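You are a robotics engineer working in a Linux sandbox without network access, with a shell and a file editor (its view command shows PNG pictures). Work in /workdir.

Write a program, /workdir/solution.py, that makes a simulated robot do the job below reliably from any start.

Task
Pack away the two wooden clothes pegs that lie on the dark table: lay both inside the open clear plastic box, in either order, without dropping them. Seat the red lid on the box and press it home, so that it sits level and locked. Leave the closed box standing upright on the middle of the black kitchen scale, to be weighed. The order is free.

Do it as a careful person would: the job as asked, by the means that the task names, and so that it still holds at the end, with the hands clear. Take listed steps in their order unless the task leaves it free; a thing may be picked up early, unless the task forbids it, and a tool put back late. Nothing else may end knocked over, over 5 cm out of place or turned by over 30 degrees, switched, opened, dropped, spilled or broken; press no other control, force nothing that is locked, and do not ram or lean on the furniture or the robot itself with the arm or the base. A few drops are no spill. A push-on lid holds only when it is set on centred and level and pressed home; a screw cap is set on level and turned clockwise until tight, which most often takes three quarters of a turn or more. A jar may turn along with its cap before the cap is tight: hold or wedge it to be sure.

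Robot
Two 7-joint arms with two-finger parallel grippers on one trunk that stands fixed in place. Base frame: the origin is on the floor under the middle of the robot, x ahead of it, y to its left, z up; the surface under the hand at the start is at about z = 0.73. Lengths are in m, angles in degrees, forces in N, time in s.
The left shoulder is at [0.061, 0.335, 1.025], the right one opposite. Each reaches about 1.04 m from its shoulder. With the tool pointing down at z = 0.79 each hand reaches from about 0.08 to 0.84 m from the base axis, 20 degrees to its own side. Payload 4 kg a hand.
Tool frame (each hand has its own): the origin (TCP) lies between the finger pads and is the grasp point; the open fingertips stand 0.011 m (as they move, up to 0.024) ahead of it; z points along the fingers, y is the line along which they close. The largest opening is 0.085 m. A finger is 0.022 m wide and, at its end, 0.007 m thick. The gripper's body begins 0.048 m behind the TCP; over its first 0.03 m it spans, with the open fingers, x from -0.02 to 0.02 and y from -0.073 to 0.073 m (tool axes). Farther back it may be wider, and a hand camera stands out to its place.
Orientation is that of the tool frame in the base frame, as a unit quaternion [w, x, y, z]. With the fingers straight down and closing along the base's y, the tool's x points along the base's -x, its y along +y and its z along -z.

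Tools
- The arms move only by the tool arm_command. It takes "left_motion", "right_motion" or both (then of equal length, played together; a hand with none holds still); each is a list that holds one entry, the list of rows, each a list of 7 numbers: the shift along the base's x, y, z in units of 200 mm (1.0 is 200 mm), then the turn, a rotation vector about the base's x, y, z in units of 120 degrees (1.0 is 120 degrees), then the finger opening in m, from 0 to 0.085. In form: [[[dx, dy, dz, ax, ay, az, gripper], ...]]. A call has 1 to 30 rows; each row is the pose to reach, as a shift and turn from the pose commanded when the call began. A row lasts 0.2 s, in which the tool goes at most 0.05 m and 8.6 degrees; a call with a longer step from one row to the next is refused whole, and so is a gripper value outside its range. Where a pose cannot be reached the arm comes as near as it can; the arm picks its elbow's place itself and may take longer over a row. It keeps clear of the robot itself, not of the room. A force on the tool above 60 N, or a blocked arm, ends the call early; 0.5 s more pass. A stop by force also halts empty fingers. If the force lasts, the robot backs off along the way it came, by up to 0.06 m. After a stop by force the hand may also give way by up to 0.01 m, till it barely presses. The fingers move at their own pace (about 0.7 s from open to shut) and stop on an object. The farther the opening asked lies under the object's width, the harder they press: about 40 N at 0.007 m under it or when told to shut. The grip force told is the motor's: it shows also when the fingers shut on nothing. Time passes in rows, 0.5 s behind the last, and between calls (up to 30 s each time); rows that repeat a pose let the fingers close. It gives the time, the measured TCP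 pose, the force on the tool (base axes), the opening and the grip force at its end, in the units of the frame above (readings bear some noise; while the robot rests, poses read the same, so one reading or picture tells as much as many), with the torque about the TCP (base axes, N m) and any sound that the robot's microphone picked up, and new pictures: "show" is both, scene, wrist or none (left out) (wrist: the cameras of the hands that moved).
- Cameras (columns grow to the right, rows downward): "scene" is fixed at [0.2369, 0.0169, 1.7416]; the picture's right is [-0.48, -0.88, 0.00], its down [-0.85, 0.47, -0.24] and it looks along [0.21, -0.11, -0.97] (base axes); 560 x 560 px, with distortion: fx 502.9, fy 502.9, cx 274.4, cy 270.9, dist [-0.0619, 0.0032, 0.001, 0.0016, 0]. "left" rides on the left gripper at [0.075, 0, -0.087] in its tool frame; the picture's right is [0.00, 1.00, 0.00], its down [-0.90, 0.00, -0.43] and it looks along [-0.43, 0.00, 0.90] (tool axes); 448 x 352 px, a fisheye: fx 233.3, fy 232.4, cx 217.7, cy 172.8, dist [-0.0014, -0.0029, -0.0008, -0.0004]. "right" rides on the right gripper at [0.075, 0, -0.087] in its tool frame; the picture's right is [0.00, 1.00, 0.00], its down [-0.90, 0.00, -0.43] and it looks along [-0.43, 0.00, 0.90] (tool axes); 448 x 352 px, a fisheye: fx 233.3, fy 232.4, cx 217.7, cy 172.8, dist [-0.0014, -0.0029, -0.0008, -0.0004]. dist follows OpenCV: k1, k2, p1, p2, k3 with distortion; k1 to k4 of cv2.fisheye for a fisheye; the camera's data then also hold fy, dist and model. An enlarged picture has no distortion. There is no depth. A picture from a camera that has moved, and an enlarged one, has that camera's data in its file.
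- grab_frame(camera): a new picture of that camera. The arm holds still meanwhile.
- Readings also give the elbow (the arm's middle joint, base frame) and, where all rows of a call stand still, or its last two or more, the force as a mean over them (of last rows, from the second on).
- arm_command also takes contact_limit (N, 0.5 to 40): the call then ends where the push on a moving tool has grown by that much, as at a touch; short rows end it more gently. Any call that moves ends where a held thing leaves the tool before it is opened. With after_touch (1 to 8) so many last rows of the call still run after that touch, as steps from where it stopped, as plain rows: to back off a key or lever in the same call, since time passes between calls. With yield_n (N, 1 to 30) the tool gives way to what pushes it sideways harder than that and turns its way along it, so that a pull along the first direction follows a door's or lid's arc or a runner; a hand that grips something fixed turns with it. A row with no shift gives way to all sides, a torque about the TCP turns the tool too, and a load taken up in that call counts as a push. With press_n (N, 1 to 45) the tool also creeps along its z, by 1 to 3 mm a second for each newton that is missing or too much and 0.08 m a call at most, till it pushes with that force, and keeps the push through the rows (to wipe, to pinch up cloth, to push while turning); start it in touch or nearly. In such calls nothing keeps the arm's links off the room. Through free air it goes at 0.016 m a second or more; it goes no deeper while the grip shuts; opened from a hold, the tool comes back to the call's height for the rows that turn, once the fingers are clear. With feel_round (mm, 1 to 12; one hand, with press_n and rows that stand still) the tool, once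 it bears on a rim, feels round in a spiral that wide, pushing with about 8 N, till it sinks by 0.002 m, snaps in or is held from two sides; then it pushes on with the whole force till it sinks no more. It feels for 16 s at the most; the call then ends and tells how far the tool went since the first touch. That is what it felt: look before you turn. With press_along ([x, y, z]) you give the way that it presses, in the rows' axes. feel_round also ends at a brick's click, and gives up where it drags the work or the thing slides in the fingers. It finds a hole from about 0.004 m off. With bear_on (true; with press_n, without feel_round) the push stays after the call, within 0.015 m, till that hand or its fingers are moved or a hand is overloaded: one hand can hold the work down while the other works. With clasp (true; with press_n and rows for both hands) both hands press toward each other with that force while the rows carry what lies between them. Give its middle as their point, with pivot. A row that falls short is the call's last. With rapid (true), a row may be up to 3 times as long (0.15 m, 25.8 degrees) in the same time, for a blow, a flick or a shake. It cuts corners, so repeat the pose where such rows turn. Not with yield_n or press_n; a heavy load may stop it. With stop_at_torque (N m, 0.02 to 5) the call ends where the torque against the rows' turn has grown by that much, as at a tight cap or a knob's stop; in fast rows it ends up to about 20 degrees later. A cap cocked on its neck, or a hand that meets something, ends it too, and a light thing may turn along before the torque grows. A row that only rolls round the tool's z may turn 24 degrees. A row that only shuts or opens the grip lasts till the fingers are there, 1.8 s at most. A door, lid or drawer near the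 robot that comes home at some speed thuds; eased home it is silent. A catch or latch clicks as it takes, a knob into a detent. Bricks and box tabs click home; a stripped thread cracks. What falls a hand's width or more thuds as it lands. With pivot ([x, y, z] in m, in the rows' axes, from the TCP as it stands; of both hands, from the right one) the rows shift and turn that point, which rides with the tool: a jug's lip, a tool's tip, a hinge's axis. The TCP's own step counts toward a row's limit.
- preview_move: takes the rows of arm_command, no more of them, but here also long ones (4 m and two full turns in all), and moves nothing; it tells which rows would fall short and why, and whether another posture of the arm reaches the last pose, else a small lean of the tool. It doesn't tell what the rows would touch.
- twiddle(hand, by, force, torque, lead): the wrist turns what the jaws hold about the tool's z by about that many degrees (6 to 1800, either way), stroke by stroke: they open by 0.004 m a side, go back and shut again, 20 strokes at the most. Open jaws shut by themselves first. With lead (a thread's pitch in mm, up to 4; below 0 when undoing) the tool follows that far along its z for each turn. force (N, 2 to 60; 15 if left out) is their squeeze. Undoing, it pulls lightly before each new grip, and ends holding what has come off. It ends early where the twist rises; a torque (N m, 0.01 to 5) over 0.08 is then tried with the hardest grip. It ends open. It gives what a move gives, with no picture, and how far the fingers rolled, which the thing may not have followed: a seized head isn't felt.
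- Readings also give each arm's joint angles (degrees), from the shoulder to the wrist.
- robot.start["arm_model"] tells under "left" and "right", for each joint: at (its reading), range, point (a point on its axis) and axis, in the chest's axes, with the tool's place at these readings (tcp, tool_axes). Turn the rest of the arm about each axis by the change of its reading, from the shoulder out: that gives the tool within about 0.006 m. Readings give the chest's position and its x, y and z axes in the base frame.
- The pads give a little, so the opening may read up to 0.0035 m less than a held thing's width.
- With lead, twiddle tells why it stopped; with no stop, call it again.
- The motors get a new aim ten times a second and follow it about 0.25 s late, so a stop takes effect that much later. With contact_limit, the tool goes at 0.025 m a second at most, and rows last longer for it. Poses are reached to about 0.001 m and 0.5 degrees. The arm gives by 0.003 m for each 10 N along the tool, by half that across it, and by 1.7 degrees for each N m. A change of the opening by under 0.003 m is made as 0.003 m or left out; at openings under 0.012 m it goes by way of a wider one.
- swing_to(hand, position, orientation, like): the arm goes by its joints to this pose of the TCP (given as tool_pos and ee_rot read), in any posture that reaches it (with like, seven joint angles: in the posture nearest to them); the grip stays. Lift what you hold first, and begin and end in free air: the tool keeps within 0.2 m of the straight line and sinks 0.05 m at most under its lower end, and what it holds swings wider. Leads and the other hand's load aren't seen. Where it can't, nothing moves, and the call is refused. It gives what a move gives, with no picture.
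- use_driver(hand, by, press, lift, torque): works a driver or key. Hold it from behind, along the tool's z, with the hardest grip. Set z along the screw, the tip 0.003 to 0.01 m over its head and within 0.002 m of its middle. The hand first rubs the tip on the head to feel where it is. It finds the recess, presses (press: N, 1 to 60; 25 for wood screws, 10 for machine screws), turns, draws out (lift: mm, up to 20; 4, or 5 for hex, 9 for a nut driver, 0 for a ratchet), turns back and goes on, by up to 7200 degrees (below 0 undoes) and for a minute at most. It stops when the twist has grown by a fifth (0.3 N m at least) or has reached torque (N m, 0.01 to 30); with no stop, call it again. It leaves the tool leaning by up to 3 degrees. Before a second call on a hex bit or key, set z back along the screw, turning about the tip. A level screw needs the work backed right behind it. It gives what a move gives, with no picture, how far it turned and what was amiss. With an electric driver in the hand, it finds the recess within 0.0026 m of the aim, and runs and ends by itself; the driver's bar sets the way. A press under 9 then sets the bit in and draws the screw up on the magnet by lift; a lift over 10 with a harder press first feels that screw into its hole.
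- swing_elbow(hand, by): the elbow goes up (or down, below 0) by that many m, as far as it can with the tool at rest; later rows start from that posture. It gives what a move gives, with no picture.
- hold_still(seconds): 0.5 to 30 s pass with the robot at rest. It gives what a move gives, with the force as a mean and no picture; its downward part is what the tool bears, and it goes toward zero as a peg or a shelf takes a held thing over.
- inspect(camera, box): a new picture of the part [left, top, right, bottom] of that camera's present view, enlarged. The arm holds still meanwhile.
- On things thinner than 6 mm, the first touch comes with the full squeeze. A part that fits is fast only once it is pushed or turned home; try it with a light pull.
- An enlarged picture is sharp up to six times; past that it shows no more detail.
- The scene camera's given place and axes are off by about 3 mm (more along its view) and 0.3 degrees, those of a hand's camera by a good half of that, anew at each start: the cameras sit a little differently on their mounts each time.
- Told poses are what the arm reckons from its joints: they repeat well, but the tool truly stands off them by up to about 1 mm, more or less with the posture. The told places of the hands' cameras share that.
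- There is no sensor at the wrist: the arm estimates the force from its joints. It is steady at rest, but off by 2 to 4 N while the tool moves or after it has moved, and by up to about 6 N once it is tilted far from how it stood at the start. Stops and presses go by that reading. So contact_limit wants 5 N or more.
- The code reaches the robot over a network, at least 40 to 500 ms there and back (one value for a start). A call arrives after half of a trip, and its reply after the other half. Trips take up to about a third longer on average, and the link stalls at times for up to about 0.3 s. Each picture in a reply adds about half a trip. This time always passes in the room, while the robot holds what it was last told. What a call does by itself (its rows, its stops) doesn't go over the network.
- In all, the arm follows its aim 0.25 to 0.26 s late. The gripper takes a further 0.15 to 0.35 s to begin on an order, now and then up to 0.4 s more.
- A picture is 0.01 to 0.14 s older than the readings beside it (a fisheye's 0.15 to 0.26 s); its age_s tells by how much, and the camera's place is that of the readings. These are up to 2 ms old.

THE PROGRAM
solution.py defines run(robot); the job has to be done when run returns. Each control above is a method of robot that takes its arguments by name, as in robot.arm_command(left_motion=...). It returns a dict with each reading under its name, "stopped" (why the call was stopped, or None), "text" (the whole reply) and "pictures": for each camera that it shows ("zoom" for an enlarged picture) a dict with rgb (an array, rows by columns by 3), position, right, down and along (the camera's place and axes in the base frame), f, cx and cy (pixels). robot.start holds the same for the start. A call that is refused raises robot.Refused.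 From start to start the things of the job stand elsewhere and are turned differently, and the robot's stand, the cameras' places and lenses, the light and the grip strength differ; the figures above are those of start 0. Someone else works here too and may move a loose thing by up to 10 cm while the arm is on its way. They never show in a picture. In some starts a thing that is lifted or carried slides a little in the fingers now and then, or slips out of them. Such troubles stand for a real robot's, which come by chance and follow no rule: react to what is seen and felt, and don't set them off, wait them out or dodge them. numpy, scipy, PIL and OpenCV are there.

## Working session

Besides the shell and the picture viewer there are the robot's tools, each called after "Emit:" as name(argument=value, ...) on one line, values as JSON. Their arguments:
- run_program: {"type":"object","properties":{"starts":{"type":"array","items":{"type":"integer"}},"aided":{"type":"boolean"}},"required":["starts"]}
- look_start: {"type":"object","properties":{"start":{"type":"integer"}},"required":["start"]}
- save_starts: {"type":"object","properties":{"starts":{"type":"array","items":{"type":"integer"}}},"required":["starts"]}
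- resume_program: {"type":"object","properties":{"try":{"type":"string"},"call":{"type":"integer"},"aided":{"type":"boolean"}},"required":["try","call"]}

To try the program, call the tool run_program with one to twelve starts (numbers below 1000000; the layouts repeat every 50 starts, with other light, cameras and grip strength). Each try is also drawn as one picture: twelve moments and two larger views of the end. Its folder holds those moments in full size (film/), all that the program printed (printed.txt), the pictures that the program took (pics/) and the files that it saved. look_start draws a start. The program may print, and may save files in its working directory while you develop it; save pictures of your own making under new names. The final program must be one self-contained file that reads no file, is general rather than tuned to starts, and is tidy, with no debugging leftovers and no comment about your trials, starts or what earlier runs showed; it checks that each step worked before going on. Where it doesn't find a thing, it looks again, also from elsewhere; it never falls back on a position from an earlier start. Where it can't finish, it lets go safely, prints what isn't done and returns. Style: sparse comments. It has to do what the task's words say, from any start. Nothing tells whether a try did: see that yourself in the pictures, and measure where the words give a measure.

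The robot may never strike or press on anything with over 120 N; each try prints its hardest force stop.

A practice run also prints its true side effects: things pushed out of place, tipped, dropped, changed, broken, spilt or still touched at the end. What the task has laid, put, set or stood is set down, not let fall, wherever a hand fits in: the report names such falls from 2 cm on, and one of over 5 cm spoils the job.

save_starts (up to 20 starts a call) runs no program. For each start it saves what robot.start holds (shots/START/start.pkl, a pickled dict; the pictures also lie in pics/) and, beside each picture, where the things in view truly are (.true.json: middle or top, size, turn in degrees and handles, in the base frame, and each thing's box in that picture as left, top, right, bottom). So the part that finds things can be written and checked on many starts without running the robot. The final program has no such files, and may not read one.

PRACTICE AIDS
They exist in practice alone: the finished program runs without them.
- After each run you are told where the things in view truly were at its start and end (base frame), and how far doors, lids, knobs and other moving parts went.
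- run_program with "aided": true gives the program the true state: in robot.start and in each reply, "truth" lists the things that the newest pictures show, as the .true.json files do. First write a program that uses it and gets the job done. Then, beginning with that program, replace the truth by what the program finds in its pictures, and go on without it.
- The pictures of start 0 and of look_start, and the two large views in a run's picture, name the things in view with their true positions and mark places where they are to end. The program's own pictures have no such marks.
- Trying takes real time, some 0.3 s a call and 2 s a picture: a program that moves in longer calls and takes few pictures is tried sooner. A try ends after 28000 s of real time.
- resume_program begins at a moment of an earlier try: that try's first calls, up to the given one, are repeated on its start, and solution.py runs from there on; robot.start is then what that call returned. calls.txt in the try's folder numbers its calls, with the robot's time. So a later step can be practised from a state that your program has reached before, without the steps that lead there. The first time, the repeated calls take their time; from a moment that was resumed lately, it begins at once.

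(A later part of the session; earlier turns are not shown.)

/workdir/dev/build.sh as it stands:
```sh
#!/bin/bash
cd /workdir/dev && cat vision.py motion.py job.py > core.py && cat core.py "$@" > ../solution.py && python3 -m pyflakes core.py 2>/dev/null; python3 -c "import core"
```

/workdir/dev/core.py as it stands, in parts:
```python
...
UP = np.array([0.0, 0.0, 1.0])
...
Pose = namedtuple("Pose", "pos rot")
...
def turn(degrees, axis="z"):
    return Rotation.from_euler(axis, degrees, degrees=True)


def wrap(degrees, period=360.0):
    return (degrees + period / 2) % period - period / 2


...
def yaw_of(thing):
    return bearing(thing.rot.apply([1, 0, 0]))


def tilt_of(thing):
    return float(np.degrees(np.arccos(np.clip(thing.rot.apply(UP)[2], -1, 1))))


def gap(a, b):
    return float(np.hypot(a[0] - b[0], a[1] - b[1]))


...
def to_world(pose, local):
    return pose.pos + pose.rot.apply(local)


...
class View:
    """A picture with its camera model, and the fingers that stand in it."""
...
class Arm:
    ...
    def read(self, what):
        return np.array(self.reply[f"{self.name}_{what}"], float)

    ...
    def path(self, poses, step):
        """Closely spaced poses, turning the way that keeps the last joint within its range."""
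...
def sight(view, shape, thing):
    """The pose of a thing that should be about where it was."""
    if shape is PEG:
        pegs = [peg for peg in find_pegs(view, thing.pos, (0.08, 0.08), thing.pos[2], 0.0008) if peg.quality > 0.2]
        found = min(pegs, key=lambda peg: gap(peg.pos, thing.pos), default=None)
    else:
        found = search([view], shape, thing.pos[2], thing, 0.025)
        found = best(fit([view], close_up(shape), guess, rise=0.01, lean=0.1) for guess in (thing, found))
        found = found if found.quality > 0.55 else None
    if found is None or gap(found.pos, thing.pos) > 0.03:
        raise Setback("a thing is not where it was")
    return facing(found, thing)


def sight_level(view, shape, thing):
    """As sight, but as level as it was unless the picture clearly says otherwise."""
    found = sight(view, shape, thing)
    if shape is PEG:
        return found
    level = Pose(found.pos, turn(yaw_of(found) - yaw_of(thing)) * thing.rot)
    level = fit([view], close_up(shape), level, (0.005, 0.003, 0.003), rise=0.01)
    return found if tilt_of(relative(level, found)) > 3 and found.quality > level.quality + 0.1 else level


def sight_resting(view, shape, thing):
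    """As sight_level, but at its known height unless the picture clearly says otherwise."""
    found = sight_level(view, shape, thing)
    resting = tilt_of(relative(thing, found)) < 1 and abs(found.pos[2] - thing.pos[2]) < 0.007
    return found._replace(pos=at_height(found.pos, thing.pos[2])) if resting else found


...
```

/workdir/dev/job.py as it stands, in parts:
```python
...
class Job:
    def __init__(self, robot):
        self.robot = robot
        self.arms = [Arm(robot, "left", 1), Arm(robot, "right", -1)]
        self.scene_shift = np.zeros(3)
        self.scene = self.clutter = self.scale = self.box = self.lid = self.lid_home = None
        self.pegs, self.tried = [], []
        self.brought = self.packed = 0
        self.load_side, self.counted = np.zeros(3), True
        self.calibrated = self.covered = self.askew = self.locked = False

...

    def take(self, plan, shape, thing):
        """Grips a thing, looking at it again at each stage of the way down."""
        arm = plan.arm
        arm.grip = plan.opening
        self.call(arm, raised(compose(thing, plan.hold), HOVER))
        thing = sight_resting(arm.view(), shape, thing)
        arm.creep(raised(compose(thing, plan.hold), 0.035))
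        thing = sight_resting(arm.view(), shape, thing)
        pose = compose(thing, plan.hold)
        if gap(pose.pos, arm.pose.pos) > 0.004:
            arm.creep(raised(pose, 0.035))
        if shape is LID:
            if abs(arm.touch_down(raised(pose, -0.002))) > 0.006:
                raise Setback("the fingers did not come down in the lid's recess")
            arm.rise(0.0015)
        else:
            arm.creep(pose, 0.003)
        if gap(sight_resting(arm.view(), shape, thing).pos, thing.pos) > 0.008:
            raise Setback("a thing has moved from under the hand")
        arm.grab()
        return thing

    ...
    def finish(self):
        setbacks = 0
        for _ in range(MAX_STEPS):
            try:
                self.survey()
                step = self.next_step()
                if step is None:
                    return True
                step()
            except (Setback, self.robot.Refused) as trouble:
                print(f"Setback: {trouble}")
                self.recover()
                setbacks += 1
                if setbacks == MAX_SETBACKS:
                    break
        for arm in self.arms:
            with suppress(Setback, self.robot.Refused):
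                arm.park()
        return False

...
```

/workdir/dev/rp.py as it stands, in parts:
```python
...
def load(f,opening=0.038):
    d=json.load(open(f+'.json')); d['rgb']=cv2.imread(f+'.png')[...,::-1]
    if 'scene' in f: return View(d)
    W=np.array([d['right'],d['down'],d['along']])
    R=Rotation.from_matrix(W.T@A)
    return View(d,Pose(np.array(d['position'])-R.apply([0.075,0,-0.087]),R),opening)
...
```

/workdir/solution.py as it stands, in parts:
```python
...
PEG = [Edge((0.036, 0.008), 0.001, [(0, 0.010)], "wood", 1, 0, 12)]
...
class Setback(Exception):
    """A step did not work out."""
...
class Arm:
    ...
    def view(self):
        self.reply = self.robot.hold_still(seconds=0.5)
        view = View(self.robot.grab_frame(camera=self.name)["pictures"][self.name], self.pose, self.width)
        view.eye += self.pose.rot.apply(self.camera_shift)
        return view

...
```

View /workdir/dev/m.png

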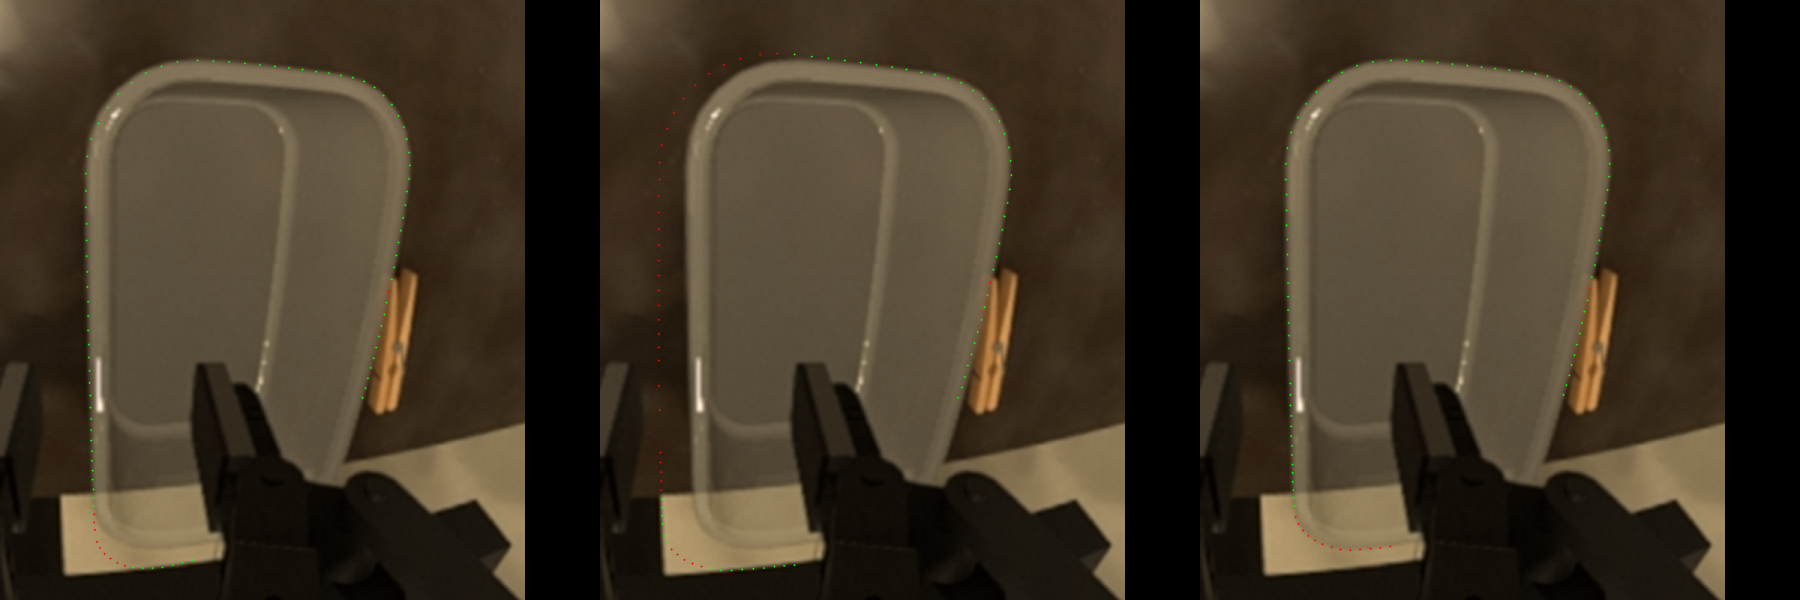

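```bash
cd /workdir/dev; cp core.py core_v22.py; cp ../solution.py solution_v22.py; python3 - <<'EOF'
s=open('job.py').read()
a="""        found = found if found.quality > 0.55 else None
"""
b="""        found = found if found.quality > 0.55 and abs(wrap(yaw_of(found) - yaw_of(thing), 180)) < 25 else None
"""
assert s.count(a)==1; s=s.replace(a,b)
a="""    level = Pose(found.pos, turn(yaw_of(found) - yaw_of(thing)) * thing.rot)
"""
b="""    top, rot = shape[0].profile[-1][1] * UP, turn(yaw_of(found) - yaw_of(thing)) * thing.rot
    level = Pose(to_world(found, top) - rot.apply(top), rot)
"""
assert s.count(a)==1; s=s.replace(a,b)
open('job.py','w').write(s)
EOF
./build.sh; cat > reg.py <<'EOF'
import re,glob,pickle,sys,os
os.environ['OMP_NUM_THREADS']='1'
import numpy as np, core, core_v22 as old
from multiprocessing import Pool
from scipy.spatial.transform import Rotation
def job(a):
    run,n,name,pos,yaw=a
    p,t,o,T=pickle.load(open(f'{run}/v{n:02d}.pkl','rb')); out=[]
    for m in (old,core):
        v=m.View(p,m.Pose(t[0],Rotation.from_quat(t[1])),o)
        try: r=m.sight_level(v,getattr(m,name.upper()),m.Pose(pos+[0.002,-0.002,0],m.turn(yaw+2)))
        except m.Setback: r=None
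        out.append(r)
    a,b=out
    if a is None or b is None: return run,n,name,-1 if (a is None)!=(b is None) else 0,0,0
    return run,n,name,np.linalg.norm(a.pos-b.pos)*1000,np.degrees((a.rot*b.rot.inv()).magnitude()),b.quality-a.quality
if __name__=='__main__':
    jobs=[]
    for run in sorted(glob.glob('/workdir/runs/03[89]_*')):
        for m in re.finditer(r'sight v(\d+) (box|lid|scale) .*\n\s+=> \[(.*?)\] y(\S+)',open(run+'/log.txt').read()):
            jobs.append((run,int(m[1]),m[2],np.array(m[3].split(),float),float(m[4])))
    with Pool(os.cpu_count()) as p: R=p.map(job,jobs)
    d=np.array([r[3:] for r in R]); print(len(R),'mm',np.percentile(d[:,0],[0,50,99,100]),'deg',np.percentile(d[:,1],[50,99,100]),'dq',np.percentile(d[:,2],[0,50,100]))
    for r in R:
        if r[3]>1 or r[3]<0 or r[4]>1: print(r)
EOF
time python3 reg.py
```

```text
325 mm [0.00733988 0.07826002 0.30332724 0.41996653] deg [0.03010318 0.16904697 0.23435705] dq [-0.03553299  0.          0.02941176]
real	1m28.075s
user	2m44.535s
sys	0m0.723s
```

```bash
cd /workdir/dev; cat > fa.py <<'EOF'
import re,glob,pickle,sys,os
os.environ['OMP_NUM_THREADS']='1'
import numpy as np, core as m
from multiprocessing import Pool
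from scipy.spatial.transform import Rotation
def job(a):
    run,n,name,pos,yaw,q0,stage,k=a
    p,t,o,T=pickle.load(open(f'{run}/v{n:02d}.pkl','rb'))
    rng=np.random.default_rng(k)
    v=m.View(p,m.Pose(t[0],Rotation.from_quat(t[1])),o)
    d=m.turn(rng.uniform(0,360)).apply([rng.uniform(0.03,0.1),0,0])
    th=m.Pose(pos+d,m.turn(yaw+rng.uniform(-20,20)))
    try: r=m.sight_resting(v,getattr(m,name.upper()),th)
    except m.Setback: return None
    return run[-12:],n,name,stage,round(m.gap(r.pos,pos)*1000,1),round(m.wrap(m.yaw_of(r)-yaw,180)),round(m.tilt_of(r)),round(r.quality,2),q0
if __name__=='__main__':
    jobs=[];Q={}
    for run in sorted(glob.glob('/workdir/runs/03[0-9]_*')):
        if not os.path.exists(run+'/log.txt'): continue
        for step in open(run+'/log.txt').read().split('STEP ')[1:]:
            if not step.startswith(('place_box','seat_lid')): continue
            for i,x in enumerate(list(re.finditer(r'sight v(\d+) (box|lid) .*q(\S+)\n\s+=> \[(.*?)\] y(\S+)',step))[:3]):
                Q.setdefault((x[2],i),[]).append(float(x[3]))
                if run.split('/')[-1][:3]>='038':
                    for k in range(5): jobs.append((run,int(x[1]),x[2],np.array(x[4].split(),float),float(x[5]),float(x[3]),i,len(jobs)))
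    for k in Q: print(k,len(Q[k]),sorted(Q[k])[:6])
    with Pool(os.cpu_count()) as p: R=p.map(job,jobs)
    print(len(R),sum(r is None for r in R))
    for r in R:
        if r and r[4]>6: print(r)
EOF
time python3 fa.py
```

```text
('box', 0) 67 [0.84, 0.85, 0.85, 0.85, 0.87, 0.87]
('box', 1) 55 [0.83, 0.9, 0.91, 0.91, 0.92, 0.92]
('box', 2) 55 [0.85, 0.85, 0.9, 0.92, 0.92, 0.92]
('lid', 0) 61 [0.91, 0.92, 0.94, 0.99, 0.99, 0.99]
('lid', 1) 58 [0.85, 0.99, 1.0, 1.0, 1.0, 1.0]
('lid', 2) 57 [1.0, 1.0, 1.0, 1.0, 1.0, 1.0]
550 521
('/038_start64', 9, 'box', 0, 44.2, 1, 0, 0.61, 1.0)
('/038_start66', 17, 'box', 2, 16.4, 0, 0, 0.52, 0.95)
('/038_start67', 10, 'box', 1, 54.8, 0, 0, 0.54, 0.98)
('/038_start68', 9, 'box', 0, 42.4, -1, 0, 0.57, 1.0)
('/038_start69', 10, 'box', 1, 43.1, 0, 0, 0.53, 0.93)
('/038_start69', 11, 'box', 2, 63.3, -1, 0, 0.54, 0.99)
('/038_start69', 43, 'lid', 1, 23.4, 0, 0, 0.64, 1.0)
('/038_start71', 10, 'box', 1, 16.5, 0, 0, 0.62, 1.0)
('/038_start71', 10, 'box', 1, 42.1, 0, 0, 0.61, 1.0)
('/038_start71', 43, 'lid', 1, 21.1, 0, 0, 0.63, 1.0)
('/038_start71', 43, 'lid', 1, 21.1, 0, 0, 0.64, 1.0)
('/038_start73', 11, 'box', 2, 23.7, 0, 0, 0.57, 0.96)
('039_start106', 11, 'box', 2, 63.3, 1, 0, 0.57, 0.96)
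('039_start108', 9, 'box', 0, 41.9, 0, 0, 0.55, 1.0)
('039_start108', 10, 'box', 1, 9.0, 0, 0, 0.68, 0.94)
('039_start108', 10, 'box', 1, 38.0, 0, 0, 0.52, 0.94)
('039_start122', 11, 'box', 2, 37.7, 0, 0, 0.62, 1.0)
('/039_start80', 10, 'box', 1, 54.4, 1, 0, 0.56, 1.0)
('/039_start83', 15, 'box', 0, 42.2, 0, 0, 0.56, 0.99)
('/039_start83', 15, 'box', 0, 42.1, 0, 0, 0.56, 0.99)
('/039_start83', 17, 'box', 2, 8.0, 0, 0, 0.72, 0.95)
('/039_start83', 50, 'lid', 0, 34.3, 0, 0, 0.53, 1.0)
('/039_start86', 9, 'box', 0, 43.8, 1, 0, 0.47, 0.96)
('/039_start95', 10, 'box', 1, 52.7, 0, 0, 0.53, 0.98)
('/039_start95', 11, 'box', 2, 12.8, 0, 5, 0.66, 0.96)
real	0m43.467s
user	1m16.837s
sys	0m0.631s
```

```bash
cd /workdir/dev; python3 - <<'EOF'
s=open('job.py').read()
def sub(a,b,n=1):
    global s
    assert s.count(a)==n,(a,s.count(a)); s=s.replace(a,b)
sub("sight_resting(arm.view(), shape, thing)","self.confirm(arm, shape, thing)",3)
sub('''    def take(self, plan, shape, thing):
''','''    def confirm(self, arm, shape, thing):
        """A strict look before a grasp, since a thing that was shifted along its side still fits in part."""
        found = sight_resting(arm.view(), shape, thing)
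        if shape is not PEG and found.quality < 0.73 - 0.04 * self.setbacks:
            raise Setback("a thing does not show clearly where it was")
        return found

    def take(self, plan, shape, thing):
''')
sub("self.brought = self.packed = 0","self.brought = self.packed = self.setbacks = 0")
sub("        setbacks = 0\n        for _","        for _")
sub("                setbacks += 1\n                if setbacks == MAX","                self.setbacks += 1\n                if self.setbacks == MAX")
open('job.py','w').write(s)
EOF
./build.sh; diff solution_v22.py ../solution.py; awk 'length>120' ../solution.py
```

```text
633c633
<         found = found if found.quality > 0.55 else None
---
>         found = found if found.quality > 0.55 and abs(wrap(yaw_of(found) - yaw_of(thing), 180)) < 25 else None
644c644,645
<     level = Pose(found.pos, turn(yaw_of(found) - yaw_of(thing)) * thing.rot)
---
>     top, rot = shape[0].profile[-1][1] * UP, turn(yaw_of(found) - yaw_of(thing)) * thing.rot
>     level = Pose(to_world(found, top) - rot.apply(top), rot)
663c664
<         self.brought = self.packed = 0
---
>         self.brought = self.packed = self.setbacks = 0
844a846,852
>     def confirm(self, arm, shape, thing):
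>         """A strict look before a grasp, since a thing that was shifted along its side still fits in part."""
>         found = sight_resting(arm.view(), shape, thing)
>         if shape is not PEG and found.quality < 0.73 - 0.04 * self.setbacks:
>             raise Setback("a thing does not show clearly where it was")
>         return found
> 
850c858
<         thing = sight_resting(arm.view(), shape, thing)
---
>         thing = self.confirm(arm, shape, thing)
852c860
<         thing = sight_resting(arm.view(), shape, thing)
---
>         thing = self.confirm(arm, shape, thing)
862c870
<         if gap(sight_resting(arm.view(), shape, thing).pos, thing.pos) > 0.008:
---
>         if gap(self.confirm(arm, shape, thing).pos, thing.pos) > 0.008:
1027d1034
<         setbacks = 0
1038,1039c1045,1046
<                 setbacks += 1
<                 if setbacks == MAX_SETBACKS:
---
>                 self.setbacks += 1
>                 if self.setbacks == MAX_SETBACKS:
```

Emit:
run_program(starts=[650128,23444])

```text
start 650128: the program ran to its end; ended at 382 s after 219 calls; force stops 0; side effects: none; picture: runs/042_start650128/film.png
truly, at the start (base frame, m): clothes peg middle [0.526, -0.065, 0.735], turned -113.0 degrees; kit box middle [0.331, -0.205, 0.76], turned 59.0 degrees; clothes peg middle [0.831, -0.158, 0.735], turned 44.0 degrees; kitchen scale pan top [0.468, 0.071, 0.748], turned -90.0 degrees; white spray button middle [0.562, -0.455, 0.839], slid to -0.0 (shut 0.0, open 0.005); white spray head middle [0.562, -0.455, 0.807], turned 70.0 degrees; pink spray button middle [0.632, -0.482, 0.837], slid to -0.0 (shut 0.0, open 0.005); white-topped spray bottle middle [0.562, -0.455, 0.777], turned 70.0 degrees; pink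 spray head middle [0.632, -0.482, 0.805], turned -140.0 degrees; kitchen scale middle [0.45, 0.071, 0.739], turned -90.0 degrees; kitchen scale tare button middle [0.364, 0.016, 0.749], slid to -0.0 (shut 0.0, open 0.002); purple spray button middle [0.689, -0.473, 0.837], slid to -0.0 (shut 0.0, open 0.005); purple spray head middle [0.689, -0.473, 0.805], turned -30.0 degrees; pink-topped spray bottle middle [0.632, -0.482, 0.776], turned -140.0 degrees; lid middle [0.31, 0.23, 0.738], turned 180.0 degrees; purple-topped spray bottle middle [0.689, -0.473, 0.776], turned -30.0 degrees
truly, at the end (base frame, m): clothes peg middle [0.452, 0.072, 0.757], turned -132.0 degrees; kit box middle [0.469, 0.071, 0.778], turned 180.0 degrees; clothes peg middle [0.487, 0.07, 0.757], turned 48.0 degrees; kitchen scale pan top [0.468, 0.071, 0.748], turned -90.0 degrees; white spray button middle [0.562, -0.455, 0.839], slid to -0.0 (shut 0.0, open 0.005); white spray head middle [0.562, -0.455, 0.807], turned 70.0 degrees; blue spray button middle [0.57, 0.391, 0.837], slid to -0.0 (shut 0.0, open 0.005); blue spray head middle [0.57, 0.391, 0.805], turned 0.0 degrees; white-topped spray bottle middle [0.562, -0.455, 0.777], turned 70.0 degrees; pink spray button middle [0.632, -0.482, 0.837], slid to -0.0 (shut 0.0, open 0.005); pink spray head middle [0.632, -0.482, 0.805], turned -140.0 degrees; blue-topped spray bottle middle [0.57, 0.391, 0.776], turned 0.0 degrees; sponge middle [0.59, 0.52, 0.746]; pink-topped spray bottle middle [0.632, -0.482, 0.776], turned -140.0 degrees; purple spray button middle [0.689, -0.473, 0.837], slid to -0.0 (shut 0.0, open 0.005); green spray button middle [0.68, 0.411, 0.839], slid to -0.0 (shut 0.0, open 0.005)
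truly, parts that move: white spray button slides from 0 (shut) to 5 (open) mm: -0 at the start, -0 to -0 on the way, -0 at the end; pink spray button slides from 0 (shut) to 5 (open) mm: -0 at the start, -0 to -0 on the way, -0 at the end; kitchen scale tare button slides from 0 (shut) to 2 (open) mm: -0 at the start, -0 to -0 on the way, -0 at the end; purple spray button slides from 0 (shut) to 5 (open) mm: -0 at the start, -0 to -0 on the way, -0 at the end; blue spray button slides from 0 (shut) to 5 (open) mm: -0 at the start, -0 to -0 on the way, -0 at the end; green spray button slides from 0 (shut) to 5 (open) mm: -0 at the start, -0 to -0 on the way, -0 at the end; dip tube of the white head turns from -32 (shut) to 32 (open) degrees: -0.1 at the start, -0.1 to -0.1 on the way, -0.1 at the end; dip tube of the green head turns from -32 (shut) to 32 (open) degrees: -0.1 at the start, -0.1 to -0.1 on the way, -0.1 at the end
Setback: a thing is not where it was
Done.

start 23444: the program ran to its end; ended at 358 s after 169 calls; force stops 0; side effects: none; picture: runs/042_start23444/film.png
truly, at the start (base frame, m): clothes peg middle [0.577, -0.019, 0.735], turned -17.0 degrees; kit box middle [0.409, -0.149, 0.76], turned 0.0 degrees; clothes peg middle [0.377, -0.246, 0.735], turned -172.0 degrees; kitchen scale pan top [0.426, 0.03, 0.748], turned -90.0 degrees; white spray button middle [0.612, -0.455, 0.839], slid to -0.0 (shut 0.0, open 0.005); white spray head middle [0.612, -0.455, 0.807], turned 70.0 degrees; white-topped spray bottle middle [0.612, -0.455, 0.777], turned 70.0 degrees; pink spray button middle [0.682, -0.482, 0.837], slid to -0.0 (shut 0.0, open 0.005); kitchen scale middle [0.408, 0.03, 0.739], turned -90.0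 degrees; pink spray head middle [0.682, -0.482, 0.805], turned -140.0 degrees; blue spray button middle [0.528, 0.35, 0.837], slid to -0.0 (shut 0.0, open 0.005); blue spray head middle [0.528, 0.35, 0.805], turned 0.0 degrees; kitchen scale tare button middle [0.322, -0.025, 0.749], slid to -0.0 (shut 0.0, open 0.002); lid middle [0.36, 0.23, 0.738], turned 180.0 degrees; purple spray button middle [0.739, -0.473, 0.837], slid to -0.0 (shut 0.0, open 0.005); pink-topped spray bottle middle [0.682, -0.482, 0.776], turned -140.0 degrees
truly, at the end (base frame, m): clothes peg middle [0.407, 0.03, 0.757], turned 50.0 degrees; kit box middle [0.426, 0.029, 0.778], turned 0.0 degrees; clothes peg middle [0.445, 0.03, 0.757], turned -132.0 degrees; kitchen scale pan top [0.426, 0.03, 0.748], turned -90.0 degrees; blue spray button middle [0.528, 0.35, 0.837], slid to -0.0 (shut 0.0, open 0.005); blue spray head middle [0.528, 0.35, 0.805], turned 0.0 degrees; white spray button middle [0.612, -0.455, 0.839], slid to -0.0 (shut 0.0, open 0.005); white spray head middle [0.612, -0.455, 0.807], turned 70.0 degrees; blue-topped spray bottle middle [0.528, 0.35, 0.776], turned 0.0 degrees; white-topped spray bottle middle [0.612, -0.455, 0.777], turned 70.0 degrees; dip tube of the white head middle [0.612, -0.451, 0.756], turned to -0.1 degrees (shut -32.0, open 32.0); pink spray head middle [0.682, -0.482, 0.805], turned -140.0 degrees; sponge middle [0.64, 0.52, 0.746]; pink-topped spray bottle middle [0.682, -0.482, 0.776], turned -140.0 degrees; dip tube of the pink head middle [0.685, -0.48, 0.756], turned to -0.1 degrees (shut -32.0, open 32.0)
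truly, parts that move: white spray button slides from 0 (shut) to 5 (open) mm: -0 at the start, -0 to -0 on the way, -0 at the end; pink spray button slides from 0 (shut) to 5 (open) mm: -0 at the start, -0 to -0 on the way, -0 at the end; blue spray button slides from 0 (shut) to 5 (open) mm: -0 at the start, -0 to -0 on the way, -0 at the end; kitchen scale tare button slides from 0 (shut) to 2 (open) mm: -0 at the start, -0 to -0 on the way, -0 at the end; purple spray button slides from 0 (shut) to 5 (open) mm: -0 at the start, -0 to -0 on the way, -0 at the end; green spray button slides from 0 (shut) to 5 (open) mm: -0 at the start, -0 to -0 on the way, -0 at the end; dip tube of the white head turns from -32 (shut) to 32 (open) degrees: -0.1 at the start, -0.1 to -0.1 on the way, -0.1 at the end; dip tube of the green head turns from -32 (shut) to 32 (open) degrees: -0.1 at the start, -0.1 to -0.1 on the way, -0.1 at the end
Done.
```

Emit:
run_program(starts=[1302,2711,5814,7920,14527,26632,39738,44841,58946,61148,305105,777716])

```text
start 1302: the program ran to its end; ended at 369 s after 199 calls; force stops 0; side effects: none; picture: runs/043_start1302/film.png
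truly, at the start (base frame, m): clothes peg middle [0.943, -0.024, 0.735], turned 114.0 degrees; kit box middle [0.361, -0.28, 0.76], turned -58.0 degrees; clothes peg middle [0.717, -0.006, 0.735], turned 87.0 degrees; kitchen scale pan top [0.528, -0.02, 0.748], turned -90.0 degrees; white spray button middle [0.562, -0.505, 0.839], slid to -0.0 (shut 0.0, open 0.005); white spray head middle [0.562, -0.505, 0.807], turned 70.0 degrees; kitchen scale middle [0.51, -0.02, 0.739], turned -90.0 degrees; kitchen scale tare button middle [0.424, -0.075, 0.749], slid to -0.0 (shut 0.0, open 0.002); blue spray button middle [0.63, 0.3, 0.837], slid to -0.0 (shut 0.0, open 0.005); lid middle [0.31, 0.18, 0.738], turned 180.0 degrees; pink spray button middle [0.632, -0.532, 0.837], slid to -0.0 (shut 0.0, open 0.005); blue spray head middle [0.63, 0.3, 0.805], turned 0.0 degrees; white-topped spray bottle middle [0.562, -0.505, 0.777], turned 70.0 degrees; pink spray head middle [0.632, -0.532, 0.805], turned -140.0 degrees; dip tube of the white head middle [0.562, -0.501, 0.756], turned to -0.1 degrees (shut -32.0, open 32.0); purple spray button middle [0.689, -0.523, 0.837], slid to -0.0 (shut 0.0, open 0.005)
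truly, at the end (base frame, m): clothes peg middle [0.549, -0.018, 0.757], turned -135.0 degrees; kit box middle [0.528, -0.02, 0.778], turned -3.0 degrees; clothes peg middle [0.506, -0.021, 0.757], turned 46.0 degrees; kitchen scale pan top [0.528, -0.02, 0.748], turned -90.0 degrees; white spray button middle [0.562, -0.505, 0.839], slid to -0.0 (shut 0.0, open 0.005); white spray head middle [0.562, -0.505, 0.807], turned 70.0 degrees; white-topped spray bottle middle [0.562, -0.505, 0.777], turned 70.0 degrees; pink spray button middle [0.632, -0.532, 0.837], slid to -0.0 (shut 0.0, open 0.005); dip tube of the white head middle [0.562, -0.501, 0.756], turned to -0.1 degrees (shut -32.0, open 32.0); pink spray head middle [0.632, -0.532, 0.805], turned -140.0 degrees; sponge middle [0.59, 0.47, 0.746]; blue spray button middle [0.63, 0.3, 0.837], slid to -0.0 (shut 0.0, open 0.005); purple spray button middle [0.689, -0.523, 0.837], slid to -0.0 (shut 0.0, open 0.005); pink-topped spray bottle middle [0.632, -0.532, 0.776], turned -140.0 degrees; blue spray head middle [0.63, 0.3, 0.805], turned 0.0 degrees; purple spray head middle [0.689, -0.523, 0.805], turned -30.0 degrees
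truly, parts that move: white spray button slides from 0 (shut) to 5 (open) mm: -0 at the start, -0 to -0 on the way, -0 at the end; kitchen scale tare button slides from 0 (shut) to 2 (open) mm: -0 at the start, -0 to -0 on the way, -0 at the end; blue spray button slides from 0 (shut) to 5 (open) mm: -0 at the start, -0 to -0 on the way, -0 at the end; pink spray button slides from 0 (shut) to 5 (open) mm: -0 at the start, -0 to -0 on the way, -0 at the end; dip tube of the white head turns from -32 (shut) to 32 (open) degrees: -0.1 at the start, -0.1 to -0.1 on the way, -0.1 at the end; purple spray button slides from 0 (shut) to 5 (open) mm: -0 at the start, -0 to -0 on the way, -0 at the end; green spray button slides from 0 (shut) to 5 (open) mm: -0 at the start, -0 to -0 on the way, -0 at the end; dip tube of the green head turns from -32 (shut) to 32 (open) degrees: -0.1 at the start, -0.1 to -0.1 on the way, -0.1 at the end
Done.

start 2711: the program ran to its end; ended at 455 s after 214 calls; force stops 0; side effects: none; picture: runs/043_start2711/film.png
truly, at the start (base frame, m): clothes peg middle [0.965, 0.117, 0.735], turned 167.0 degrees; kit box middle [0.797, -0.182, 0.76], turned -77.0 degrees; clothes peg middle [0.675, -0.147, 0.735], turned 156.0 degrees; kitchen scale pan top [0.568, 0.127, 0.748], turned -90.0 degrees; kitchen scale middle [0.55, 0.127, 0.739], turned -90.0 degrees; lid middle [0.41, 0.28, 0.738], turned 180.0 degrees; kitchen scale tare button middle [0.464, 0.072, 0.749], slid to -0.0 (shut 0.0, open 0.002); white spray button middle [0.662, -0.405, 0.839], slid to -0.0 (shut 0.0, open 0.005); blue spray button middle [0.67, 0.447, 0.837], slid to -0.0 (shut 0.0, open 0.005); white spray head middle [0.662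, -0.405, 0.807], turned 70.0 degrees; blue spray head middle [0.67, 0.447, 0.805], turned 0.0 degrees; blue-topped spray bottle middle [0.67, 0.447, 0.776], turned 0.0 degrees; white-topped spray bottle middle [0.662, -0.405, 0.777], turned 70.0 degrees; pink spray button middle [0.732, -0.432, 0.837], slid to -0.0 (shut 0.0, open 0.005); dip tube of the white head middle [0.662, -0.401, 0.756], turned to -0.1 degrees (shut -32.0, open 32.0); pink spray head middle [0.732, -0.432, 0.805], turned -140.0 degrees
truly, at the end (base frame, m): clothes peg middle [0.549, 0.127, 0.757], turned -132.0 degrees; kit box middle [0.568, 0.127, 0.778], turned -2.0 degrees; clothes peg middle [0.589, 0.127, 0.757], turned -134.0 degrees; kitchen scale pan top [0.568, 0.127, 0.748], turned -90.0 degrees; white spray button middle [0.662, -0.405, 0.839], slid to -0.0 (shut 0.0, open 0.005); white spray head middle [0.662, -0.405, 0.807], turned 70.0 degrees; blue spray button middle [0.67, 0.447, 0.837], slid to -0.0 (shut 0.0, open 0.005); blue spray head middle [0.67, 0.447, 0.805], turned 0.0 degrees; white-topped spray bottle middle [0.662, -0.405, 0.777], turned 70.0 degrees; dip tube of the white head middle [0.662, -0.401, 0.756], turned to -0.1 degrees (shut -32.0, open 32.0); blue-topped spray bottle middle [0.67, 0.447, 0.776], turned 0.0 degrees; pink spray button middle [0.732, -0.432, 0.837], slid to -0.0 (shut 0.0, open 0.005); pink spray head middle [0.732, -0.432, 0.805], turned -140.0 degrees
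truly, parts that move: kitchen scale tare button slides from 0 (shut) to 2 (open) mm: -0 at the start, -0 to -0 on the way, -0 at the end; white spray button slides from 0 (shut) to 5 (open) mm: -0 at the start, -0 to -0 on the way, -0 at the end; blue spray button slides from 0 (shut) to 5 (open) mm: -0 at the start, -0 to -0 on the way, -0 at the end; pink spray button slides from 0 (shut) to 5 (open) mm: -0 at the start, -0 to -0 on the way, -0 at the end; dip tube of the white head turns from -32 (shut) to 32 (open) degrees: -0.1 at the start, -0.1 to -0.1 on the way, -0.1 at the end; purple spray button slides from 0 (shut) to 5 (open) mm: -0 at the start, -0 to -0 on the way, -0 at the end; green spray button slides from 0 (shut) to 5 (open) mm: -0 at the start, -0 to -0 on the way, -0 at the end; dip tube of the green head turns from -32 (shut) to 32 (open) degrees: -0.1 at the start, -0.1 to -0.1 on the way, -0.1 at the end
Setback: a thing is not where it was
Done.

start 5814: the program ran to its end; ended at 457 s after 219 calls; force stops 0; side effects: none; picture: runs/043_start5814/film.png
truly, at the start (base frame, m): clothes peg middle [0.873, 0.059, 0.735], turned 34.0 degrees; kit box middle [0.569, -0.146, 0.76], turned -90.0 degrees; clothes peg middle [0.588, -0.349, 0.735], turned 19.0 degrees; kitchen scale pan top [0.482, 0.08, 0.748], turned -90.0 degrees; kitchen scale middle [0.464, 0.08, 0.739], turned -90.0 degrees; white spray button middle [0.612, -0.405, 0.839], slid to -0.0 (shut 0.0, open 0.005); kitchen scale tare button middle [0.378, 0.025, 0.749], slid to -0.0 (shut 0.0, open 0.002); white spray head middle [0.612, -0.405, 0.807], turned 70.0 degrees; lid middle [0.36, 0.28, 0.738], turned 180.0 degrees; pink spray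 button middle [0.682, -0.432, 0.837], slid to -0.0 (shut 0.0, open 0.005); white-topped spray bottle middle [0.612, -0.405, 0.777], turned 70.0 degrees; blue spray button middle [0.584, 0.4, 0.837], slid to -0.0 (shut 0.0, open 0.005); pink spray head middle [0.682, -0.432, 0.805], turned -140.0 degrees; blue spray head middle [0.584, 0.4, 0.805], turned 0.0 degrees; purple spray button middle [0.739, -0.423, 0.837], slid to -0.0 (shut 0.0, open 0.005); purple spray head middle [0.739, -0.423, 0.805], turned -30.0 degrees
truly, at the end (base frame, m): clothes peg middle [0.461, 0.083, 0.757], turned 49.0 degrees; kit box middle [0.48, 0.081, 0.778], turned 179.0 degrees; clothes peg middle [0.497, 0.08, 0.757], turned 47.0 degrees; kitchen scale pan top [0.482, 0.08, 0.748], turned -90.0 degrees; blue spray button middle [0.584, 0.4, 0.837], slid to -0.0 (shut 0.0, open 0.005); white spray button middle [0.612, -0.405, 0.839], slid to -0.0 (shut 0.0, open 0.005); blue spray head middle [0.584, 0.4, 0.805], turned 0.0 degrees; white spray head middle [0.612, -0.405, 0.807], turned 70.0 degrees; blue-topped spray bottle middle [0.584, 0.4, 0.776], turned 0.0 degrees; white-topped spray bottle middle [0.612, -0.405, 0.777], turned 70.0 degrees; dip tube of the white head middle [0.612, -0.401, 0.756], turned to -0.1 degrees (shut -32.0, open 32.0); pink spray button middle [0.682, -0.432, 0.837], slid to -0.0 (shut 0.0, open 0.005); pink spray head middle [0.682, -0.432, 0.805], turned -140.0 degrees; green spray head middle [0.694, 0.42, 0.807], turned -120.0 degrees; pink-topped spray bottle middle [0.682, -0.432, 0.776], turned -140.0 degrees; purple spray button middle [0.739, -0.423, 0.837], slid to -0.0 (shut 0.0, open 0.005)
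truly, parts that move: white spray button slides from 0 (shut) to 5 (open) mm: -0 at the start, -0 to -0 on the way, -0 at the end; kitchen scale tare button slides from 0 (shut) to 2 (open) mm: -0 at the start, -0 to -0 on the way, -0 at the end; pink spray button slides from 0 (shut) to 5 (open) mm: -0 at the start, -0 to -0 on the way, -0 at the end; blue spray button slides from 0 (shut) to 5 (open) mm: -0 at the start, -0 to -0 on the way, -0 at the end; purple spray button slides from 0 (shut) to 5 (open) mm: -0 at the start, -0 to -0 on the way, -0 at the end; green spray button slides from 0 (shut) to 5 (open) mm: -0 at the start, -0 to -0 on the way, -0 at the end; dip tube of the white head turns from -32 (shut) to 32 (open) degrees: -0.1 at the start, -0.1 to -0.1 on the way, -0.1 at the end; dip tube of the green head turns from -32 (shut) to 32 (open) degrees: -0.1 at the start, -0.1 to -0.1 on the way, -0.1 at the end
Setback: a thing is not where it was
Done.

start 7920: the program ran to its end; ended at 402 s after 194 calls; force stops 0; side effects: none; picture: runs/043_start7920/film.png
truly, at the start (base frame, m): clothes peg middle [0.512, -0.183, 0.735], turned -176.0 degrees; kit box middle [0.469, -0.315, 0.76], turned -81.0 degrees; clothes peg middle [0.856, -0.186, 0.735], turned -108.0 degrees; kitchen scale pan top [0.479, -0.02, 0.748], turned -90.0 degrees; white spray button middle [0.663, -0.505, 0.839], slid to -0.0 (shut 0.0, open 0.005); white spray head middle [0.663, -0.505, 0.807], turned 70.0 degrees; pink spray button middle [0.732, -0.531, 0.837], slid to -0.0 (shut 0.0, open 0.005); white-topped spray bottle middle [0.663, -0.505, 0.777], turned 70.0 degrees; pink spray head middle [0.732, -0.531, 0.805], turned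 -140.0 degrees; kitchen scale tare button middle [0.375, -0.075, 0.749], slid to -0.0 (shut 0.0, open 0.002); kitchen scale middle [0.461, -0.02, 0.739], turned -90.0 degrees; purple spray button middle [0.789, -0.523, 0.837], slid to -0.0 (shut 0.0, open 0.005); lid middle [0.41, 0.18, 0.738], turned -180.0 degrees; pink-topped spray bottle middle [0.732, -0.531, 0.776], turned -140.0 degrees; purple spray head middle [0.789, -0.523, 0.805], turned -30.0 degrees; blue spray button middle [0.581, 0.3, 0.837], slid to -0.0 (shut 0.0, open 0.005)
truly, at the end (base frame, m): clothes peg middle [0.461, -0.018, 0.757], turned -132.0 degrees; kit box middle [0.478, -0.018, 0.778], turned -1.0 degrees; clothes peg middle [0.498, -0.018, 0.757], turned -133.0 degrees; kitchen scale pan top [0.479, -0.02, 0.748], turned -90.0 degrees; blue spray button middle [0.581, 0.3, 0.837], slid to -0.0 (shut 0.0, open 0.005); white spray button middle [0.663, -0.505, 0.839], slid to -0.0 (shut 0.0, open 0.005); blue spray head middle [0.581, 0.3, 0.805], turned 0.0 degrees; white spray head middle [0.663, -0.505, 0.807], turned 70.0 degrees; blue-topped spray bottle middle [0.581, 0.3, 0.776], turned 0.0 degrees; white-topped spray bottle middle [0.663, -0.505, 0.777], turned 70.0 degrees; dip tube of the white head middle [0.662, -0.501, 0.756], turned to -0.1 degrees (shut -32.0, open 32.0); green spray button middle [0.691, 0.32, 0.839], slid to -0.0 (shut 0.0, open 0.005); pink spray button middle [0.732, -0.531, 0.837], slid to -0.0 (shut 0.0, open 0.005)
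truly, parts that move: white spray button slides from 0 (shut) to 5 (open) mm: -0 at the start, -0 to -0 on the way, -0 at the end; pink spray button slides from 0 (shut) to 5 (open) mm: -0 at the start, -0 to -0 on the way, -0 at the end; kitchen scale tare button slides from 0 (shut) to 2 (open) mm: -0 at the start, -0 to -0 on the way, -0 at the end; purple spray button slides from 0 (shut) to 5 (open) mm: -0 at the start, -0 to -0 on the way, -0 at the end; blue spray button slides from 0 (shut) to 5 (open) mm: -0 at the start, -0 to -0 on the way, -0 at the end; green spray button slides from 0 (shut) to 5 (open) mm: -0 at the start, -0 to -0 on the way, -0 at the end; dip tube of the white head turns from -32 (shut) to 32 (open) degrees: -0.1 at the start, -0.1 to -0.1 on the way, -0.1 at the end; dip tube of the green head turns from -32 (shut) to 32 (open) degrees: -0.1 at the start, -0.1 to -0.1 on the way, -0.1 at the end
Done.

start 14527: the program ran to its end; ended at 434 s after 226 calls; force stops 0; side effects: none; picture: runs/043_start14527/film.png
truly, at the start (base frame, m): clothes peg middle [0.768, 0.008, 0.735], turned -62.0 degrees; kit box middle [0.456, -0.214, 0.76], turned 137.0 degrees; clothes peg middle [0.925, -0.095, 0.735], turned -67.0 degrees; kitchen scale pan top [0.512, 0.08, 0.748], turned -90.0 degrees; white spray button middle [0.662, -0.405, 0.839], slid to -0.0 (shut 0.0, open 0.005); white spray head middle [0.662, -0.405, 0.807], turned 70.0 degrees; kitchen scale middle [0.494, 0.08, 0.739], turned -90.0 degrees; kitchen scale tare button middle [0.408, 0.025, 0.749], slid to -0.0 (shut 0.0, open 0.002); lid middle [0.41, 0.28, 0.738], turned 180.0 degrees; white-topped spray bottle middle [0.662,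 -0.405, 0.777], turned 70.0 degrees; pink spray button middle [0.732, -0.432, 0.837], slid to -0.0 (shut 0.0, open 0.005); blue spray button middle [0.614, 0.4, 0.837], slid to -0.0 (shut 0.0, open 0.005); pink spray head middle [0.732, -0.432, 0.805], turned -140.0 degrees; blue spray head middle [0.614, 0.4, 0.805], turned 0.0 degrees; purple spray button middle [0.789, -0.423, 0.837], slid to -0.0 (shut 0.0, open 0.005); pink-topped spray bottle middle [0.732, -0.432, 0.776], turned -140.0 degrees
truly, at the end (base frame, m): clothes peg middle [0.532, 0.081, 0.757], turned 47.0 degrees; kit box middle [0.512, 0.08, 0.778], turned 179.0 degrees; clothes peg middle [0.495, 0.081, 0.757], turned 48.0 degrees; kitchen scale pan top [0.512, 0.08, 0.748], turned -90.0 degrees; blue spray button middle [0.614, 0.4, 0.837], slid to -0.0 (shut 0.0, open 0.005); blue spray head middle [0.614, 0.4, 0.805], turned 0.0 degrees; white spray button middle [0.662, -0.405, 0.839], slid to -0.0 (shut 0.0, open 0.005); white spray head middle [0.662, -0.405, 0.807], turned 70.0 degrees; blue-topped spray bottle middle [0.614, 0.4, 0.776], turned 0.0 degrees; white-topped spray bottle middle [0.662, -0.405, 0.777], turned 70.0 degrees; dip tube of the white head middle [0.662, -0.401, 0.756], turned to -0.1 degrees (shut -32.0, open 32.0); pink spray button middle [0.732, -0.432, 0.837], slid to -0.0 (shut 0.0, open 0.005); pink spray head middle [0.732, -0.432, 0.805], turned -140.0 degrees
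truly, parts that move: white spray button slides from 0 (shut) to 5 (open) mm: -0 at the start, -0 to -0 on the way, -0 at the end; kitchen scale tare button slides from 0 (shut) to 2 (open) mm: -0 at the start, -0 to -0 on the way, -0 at the end; pink spray button slides from 0 (shut) to 5 (open) mm: -0 at the start, -0 to -0 on the way, -0 at the end; blue spray button slides from 0 (shut) to 5 (open) mm: -0 at the start, -0 to -0 on the way, -0 at the end; purple spray button slides from 0 (shut) to 5 (open) mm: -0 at the start, -0 to -0 on the way, -0 at the end; green spray button slides from 0 (shut) to 5 (open) mm: -0 at the start, -0 to -0 on the way, -0 at the end; dip tube of the white head turns from -32 (shut) to 32 (open) degrees: -0.1 at the start, -0.1 to -0.1 on the way, -0.1 at the end; dip tube of the green head turns from -32 (shut) to 32 (open) degrees: -0.1 at the start, -0.1 to -0.1 on the way, -0.1 at the end
Done.

start 26632: the program ran to its end; ended at 408 s after 221 calls; force stops 0; side effects: none; picture: runs/043_start26632/film.png
truly, at the start (base frame, m): clothes peg middle [0.849, 0.005, 0.735], turned 145.0 degrees; kit box middle [0.367, -0.333, 0.76], turned -47.0 degrees; clothes peg middle [0.712, -0.189, 0.735], turned 88.0 degrees; kitchen scale pan top [0.473, 0.08, 0.748], turned -90.0 degrees; white spray button middle [0.613, -0.405, 0.839], slid to -0.0 (shut 0.0, open 0.005); white spray head middle [0.613, -0.405, 0.807], turned 70.0 degrees; pink spray button middle [0.682, -0.431, 0.837], slid to -0.0 (shut 0.0, open 0.005); pink spray head middle [0.682, -0.431, 0.805], turned -140.0 degrees; kitchen scale middle [0.455, 0.08, 0.739], turned -90.0 degrees; white-topped spray bottle middle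 [0.613, -0.405, 0.777], turned 70.0 degrees; kitchen scale tare button middle [0.369, 0.025, 0.749], slid to -0.0 (shut 0.0, open 0.002); purple spray button middle [0.739, -0.423, 0.837], slid to -0.0 (shut 0.0, open 0.005); pink-topped spray bottle middle [0.682, -0.431, 0.776], turned -140.0 degrees; purple spray head middle [0.739, -0.423, 0.805], turned -30.0 degrees; purple-topped spray bottle middle [0.739, -0.423, 0.776], turned -30.0 degrees; flip lid of the solution bottle middle [0.844, -0.438, 0.893], turned to -0.0 degrees (shut 0.0, open 150.0)
truly, at the end (base frame, m): clothes peg middle [0.456, 0.082, 0.757], turned -131.0 degrees; kit box middle [0.473, 0.081, 0.778], turned 1.0 degrees; clothes peg middle [0.492, 0.082, 0.757], turned 49.0 degrees; kitchen scale pan top [0.473, 0.08, 0.748], turned -90.0 degrees; lid middle [0.473, 0.081, 0.807], turned -179.0 degrees; kitchen scale tare button middle [0.369, 0.025, 0.749], slid to -0.0 (shut 0.0, open 0.002); kitchen scale middle [0.455, 0.08, 0.739], turned -90.0 degrees; white spray button middle [0.613, -0.405, 0.839], slid to -0.0 (shut 0.0, open 0.005); white spray head middle [0.613, -0.405, 0.807], turned 70.0 degrees; white-topped spray bottle middle [0.613, -0.405, 0.777], turned 70.0 degrees; blue spray button middle [0.575, 0.4, 0.837], slid to -0.0 (shut 0.0, open 0.005); blue spray head middle [0.575, 0.4, 0.805], turned 0.0 degrees; dip tube of the white head middle [0.612, -0.401, 0.756], turned to -0.1 degrees (shut -32.0, open 32.0); pink spray button middle [0.682, -0.431, 0.837], slid to -0.0 (shut 0.0, open 0.005); pink spray head middle [0.682, -0.431, 0.805], turned -140.0 degrees; blue-topped spray bottle middle [0.575, 0.4, 0.776], turned 0.0 degrees
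truly, parts that move: white spray button slides from 0 (shut) to 5 (open) mm: -0 at the start, -0 to -0 on the way, -0 at the end; pink spray button slides from 0 (shut) to 5 (open) mm: -0 at the start, -0 to -0 on the way, -0 at the end; kitchen scale tare button slides from 0 (shut) to 2 (open) mm: -0 at the start, -0 to -0 on the way, -0 at the end; purple spray button slides from 0 (shut) to 5 (open) mm: -0 at the start, -0 to -0 on the way, -0 at the end; flip lid of the solution bottle turns from 0 (shut) to 150 (open) degrees: -0 at the start, -0 to -0 on the way, -0 at the end; blue spray button slides from 0 (shut) to 5 (open) mm: -0 at the start, -0 to -0 on the way, -0 at the end; green spray button slides from 0 (shut) to 5 (open) mm: -0 at the start, -0 to -0 on the way, -0 at the end; dip tube of the white head turns from -32 (shut) to 32 (open) degrees: -0.1 at the start, -0.1 to -0.1 on the way, -0.1 at the end
Setback: a thing is not where it was
Done.

start 39738: the program ran to its end; ended at 356 s after 195 calls; force stops 0; side effects: none; picture: runs/043_start39738/film.png
truly, at the start (base frame, m): clothes peg middle [0.674, 0.142, 0.735], turned 55.0 degrees; kit box middle [0.502, -0.179, 0.76], turned -25.0 degrees; clothes peg middle [0.891, -0.014, 0.735], turned 80.0 degrees; kitchen scale pan top [0.505, 0.08, 0.748], turned -90.0 degrees; kitchen scale middle [0.487, 0.08, 0.739], turned -90.0 degrees; kitchen scale tare button middle [0.401, 0.025, 0.749], slid to -0.0 (shut 0.0, open 0.002); white spray button middle [0.563, -0.405, 0.839], slid to -0.0 (shut 0.0, open 0.005); white spray head middle [0.563, -0.405, 0.807], turned 70.0 degrees; lid middle [0.31, 0.28, 0.738], turned -180.0 degrees; blue spray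 button middle [0.607, 0.4, 0.837], slid to -0.0 (shut 0.0, open 0.005); pink spray button middle [0.632, -0.431, 0.837], slid to -0.0 (shut 0.0, open 0.005); white-topped spray bottle middle [0.563, -0.405, 0.777], turned 70.0 degrees; blue spray head middle [0.607, 0.4, 0.805], turned 0.0 degrees; pink spray head middle [0.632, -0.431, 0.805], turned -140.0 degrees; purple spray button middle [0.689, -0.423, 0.837], slid to -0.0 (shut 0.0, open 0.005)
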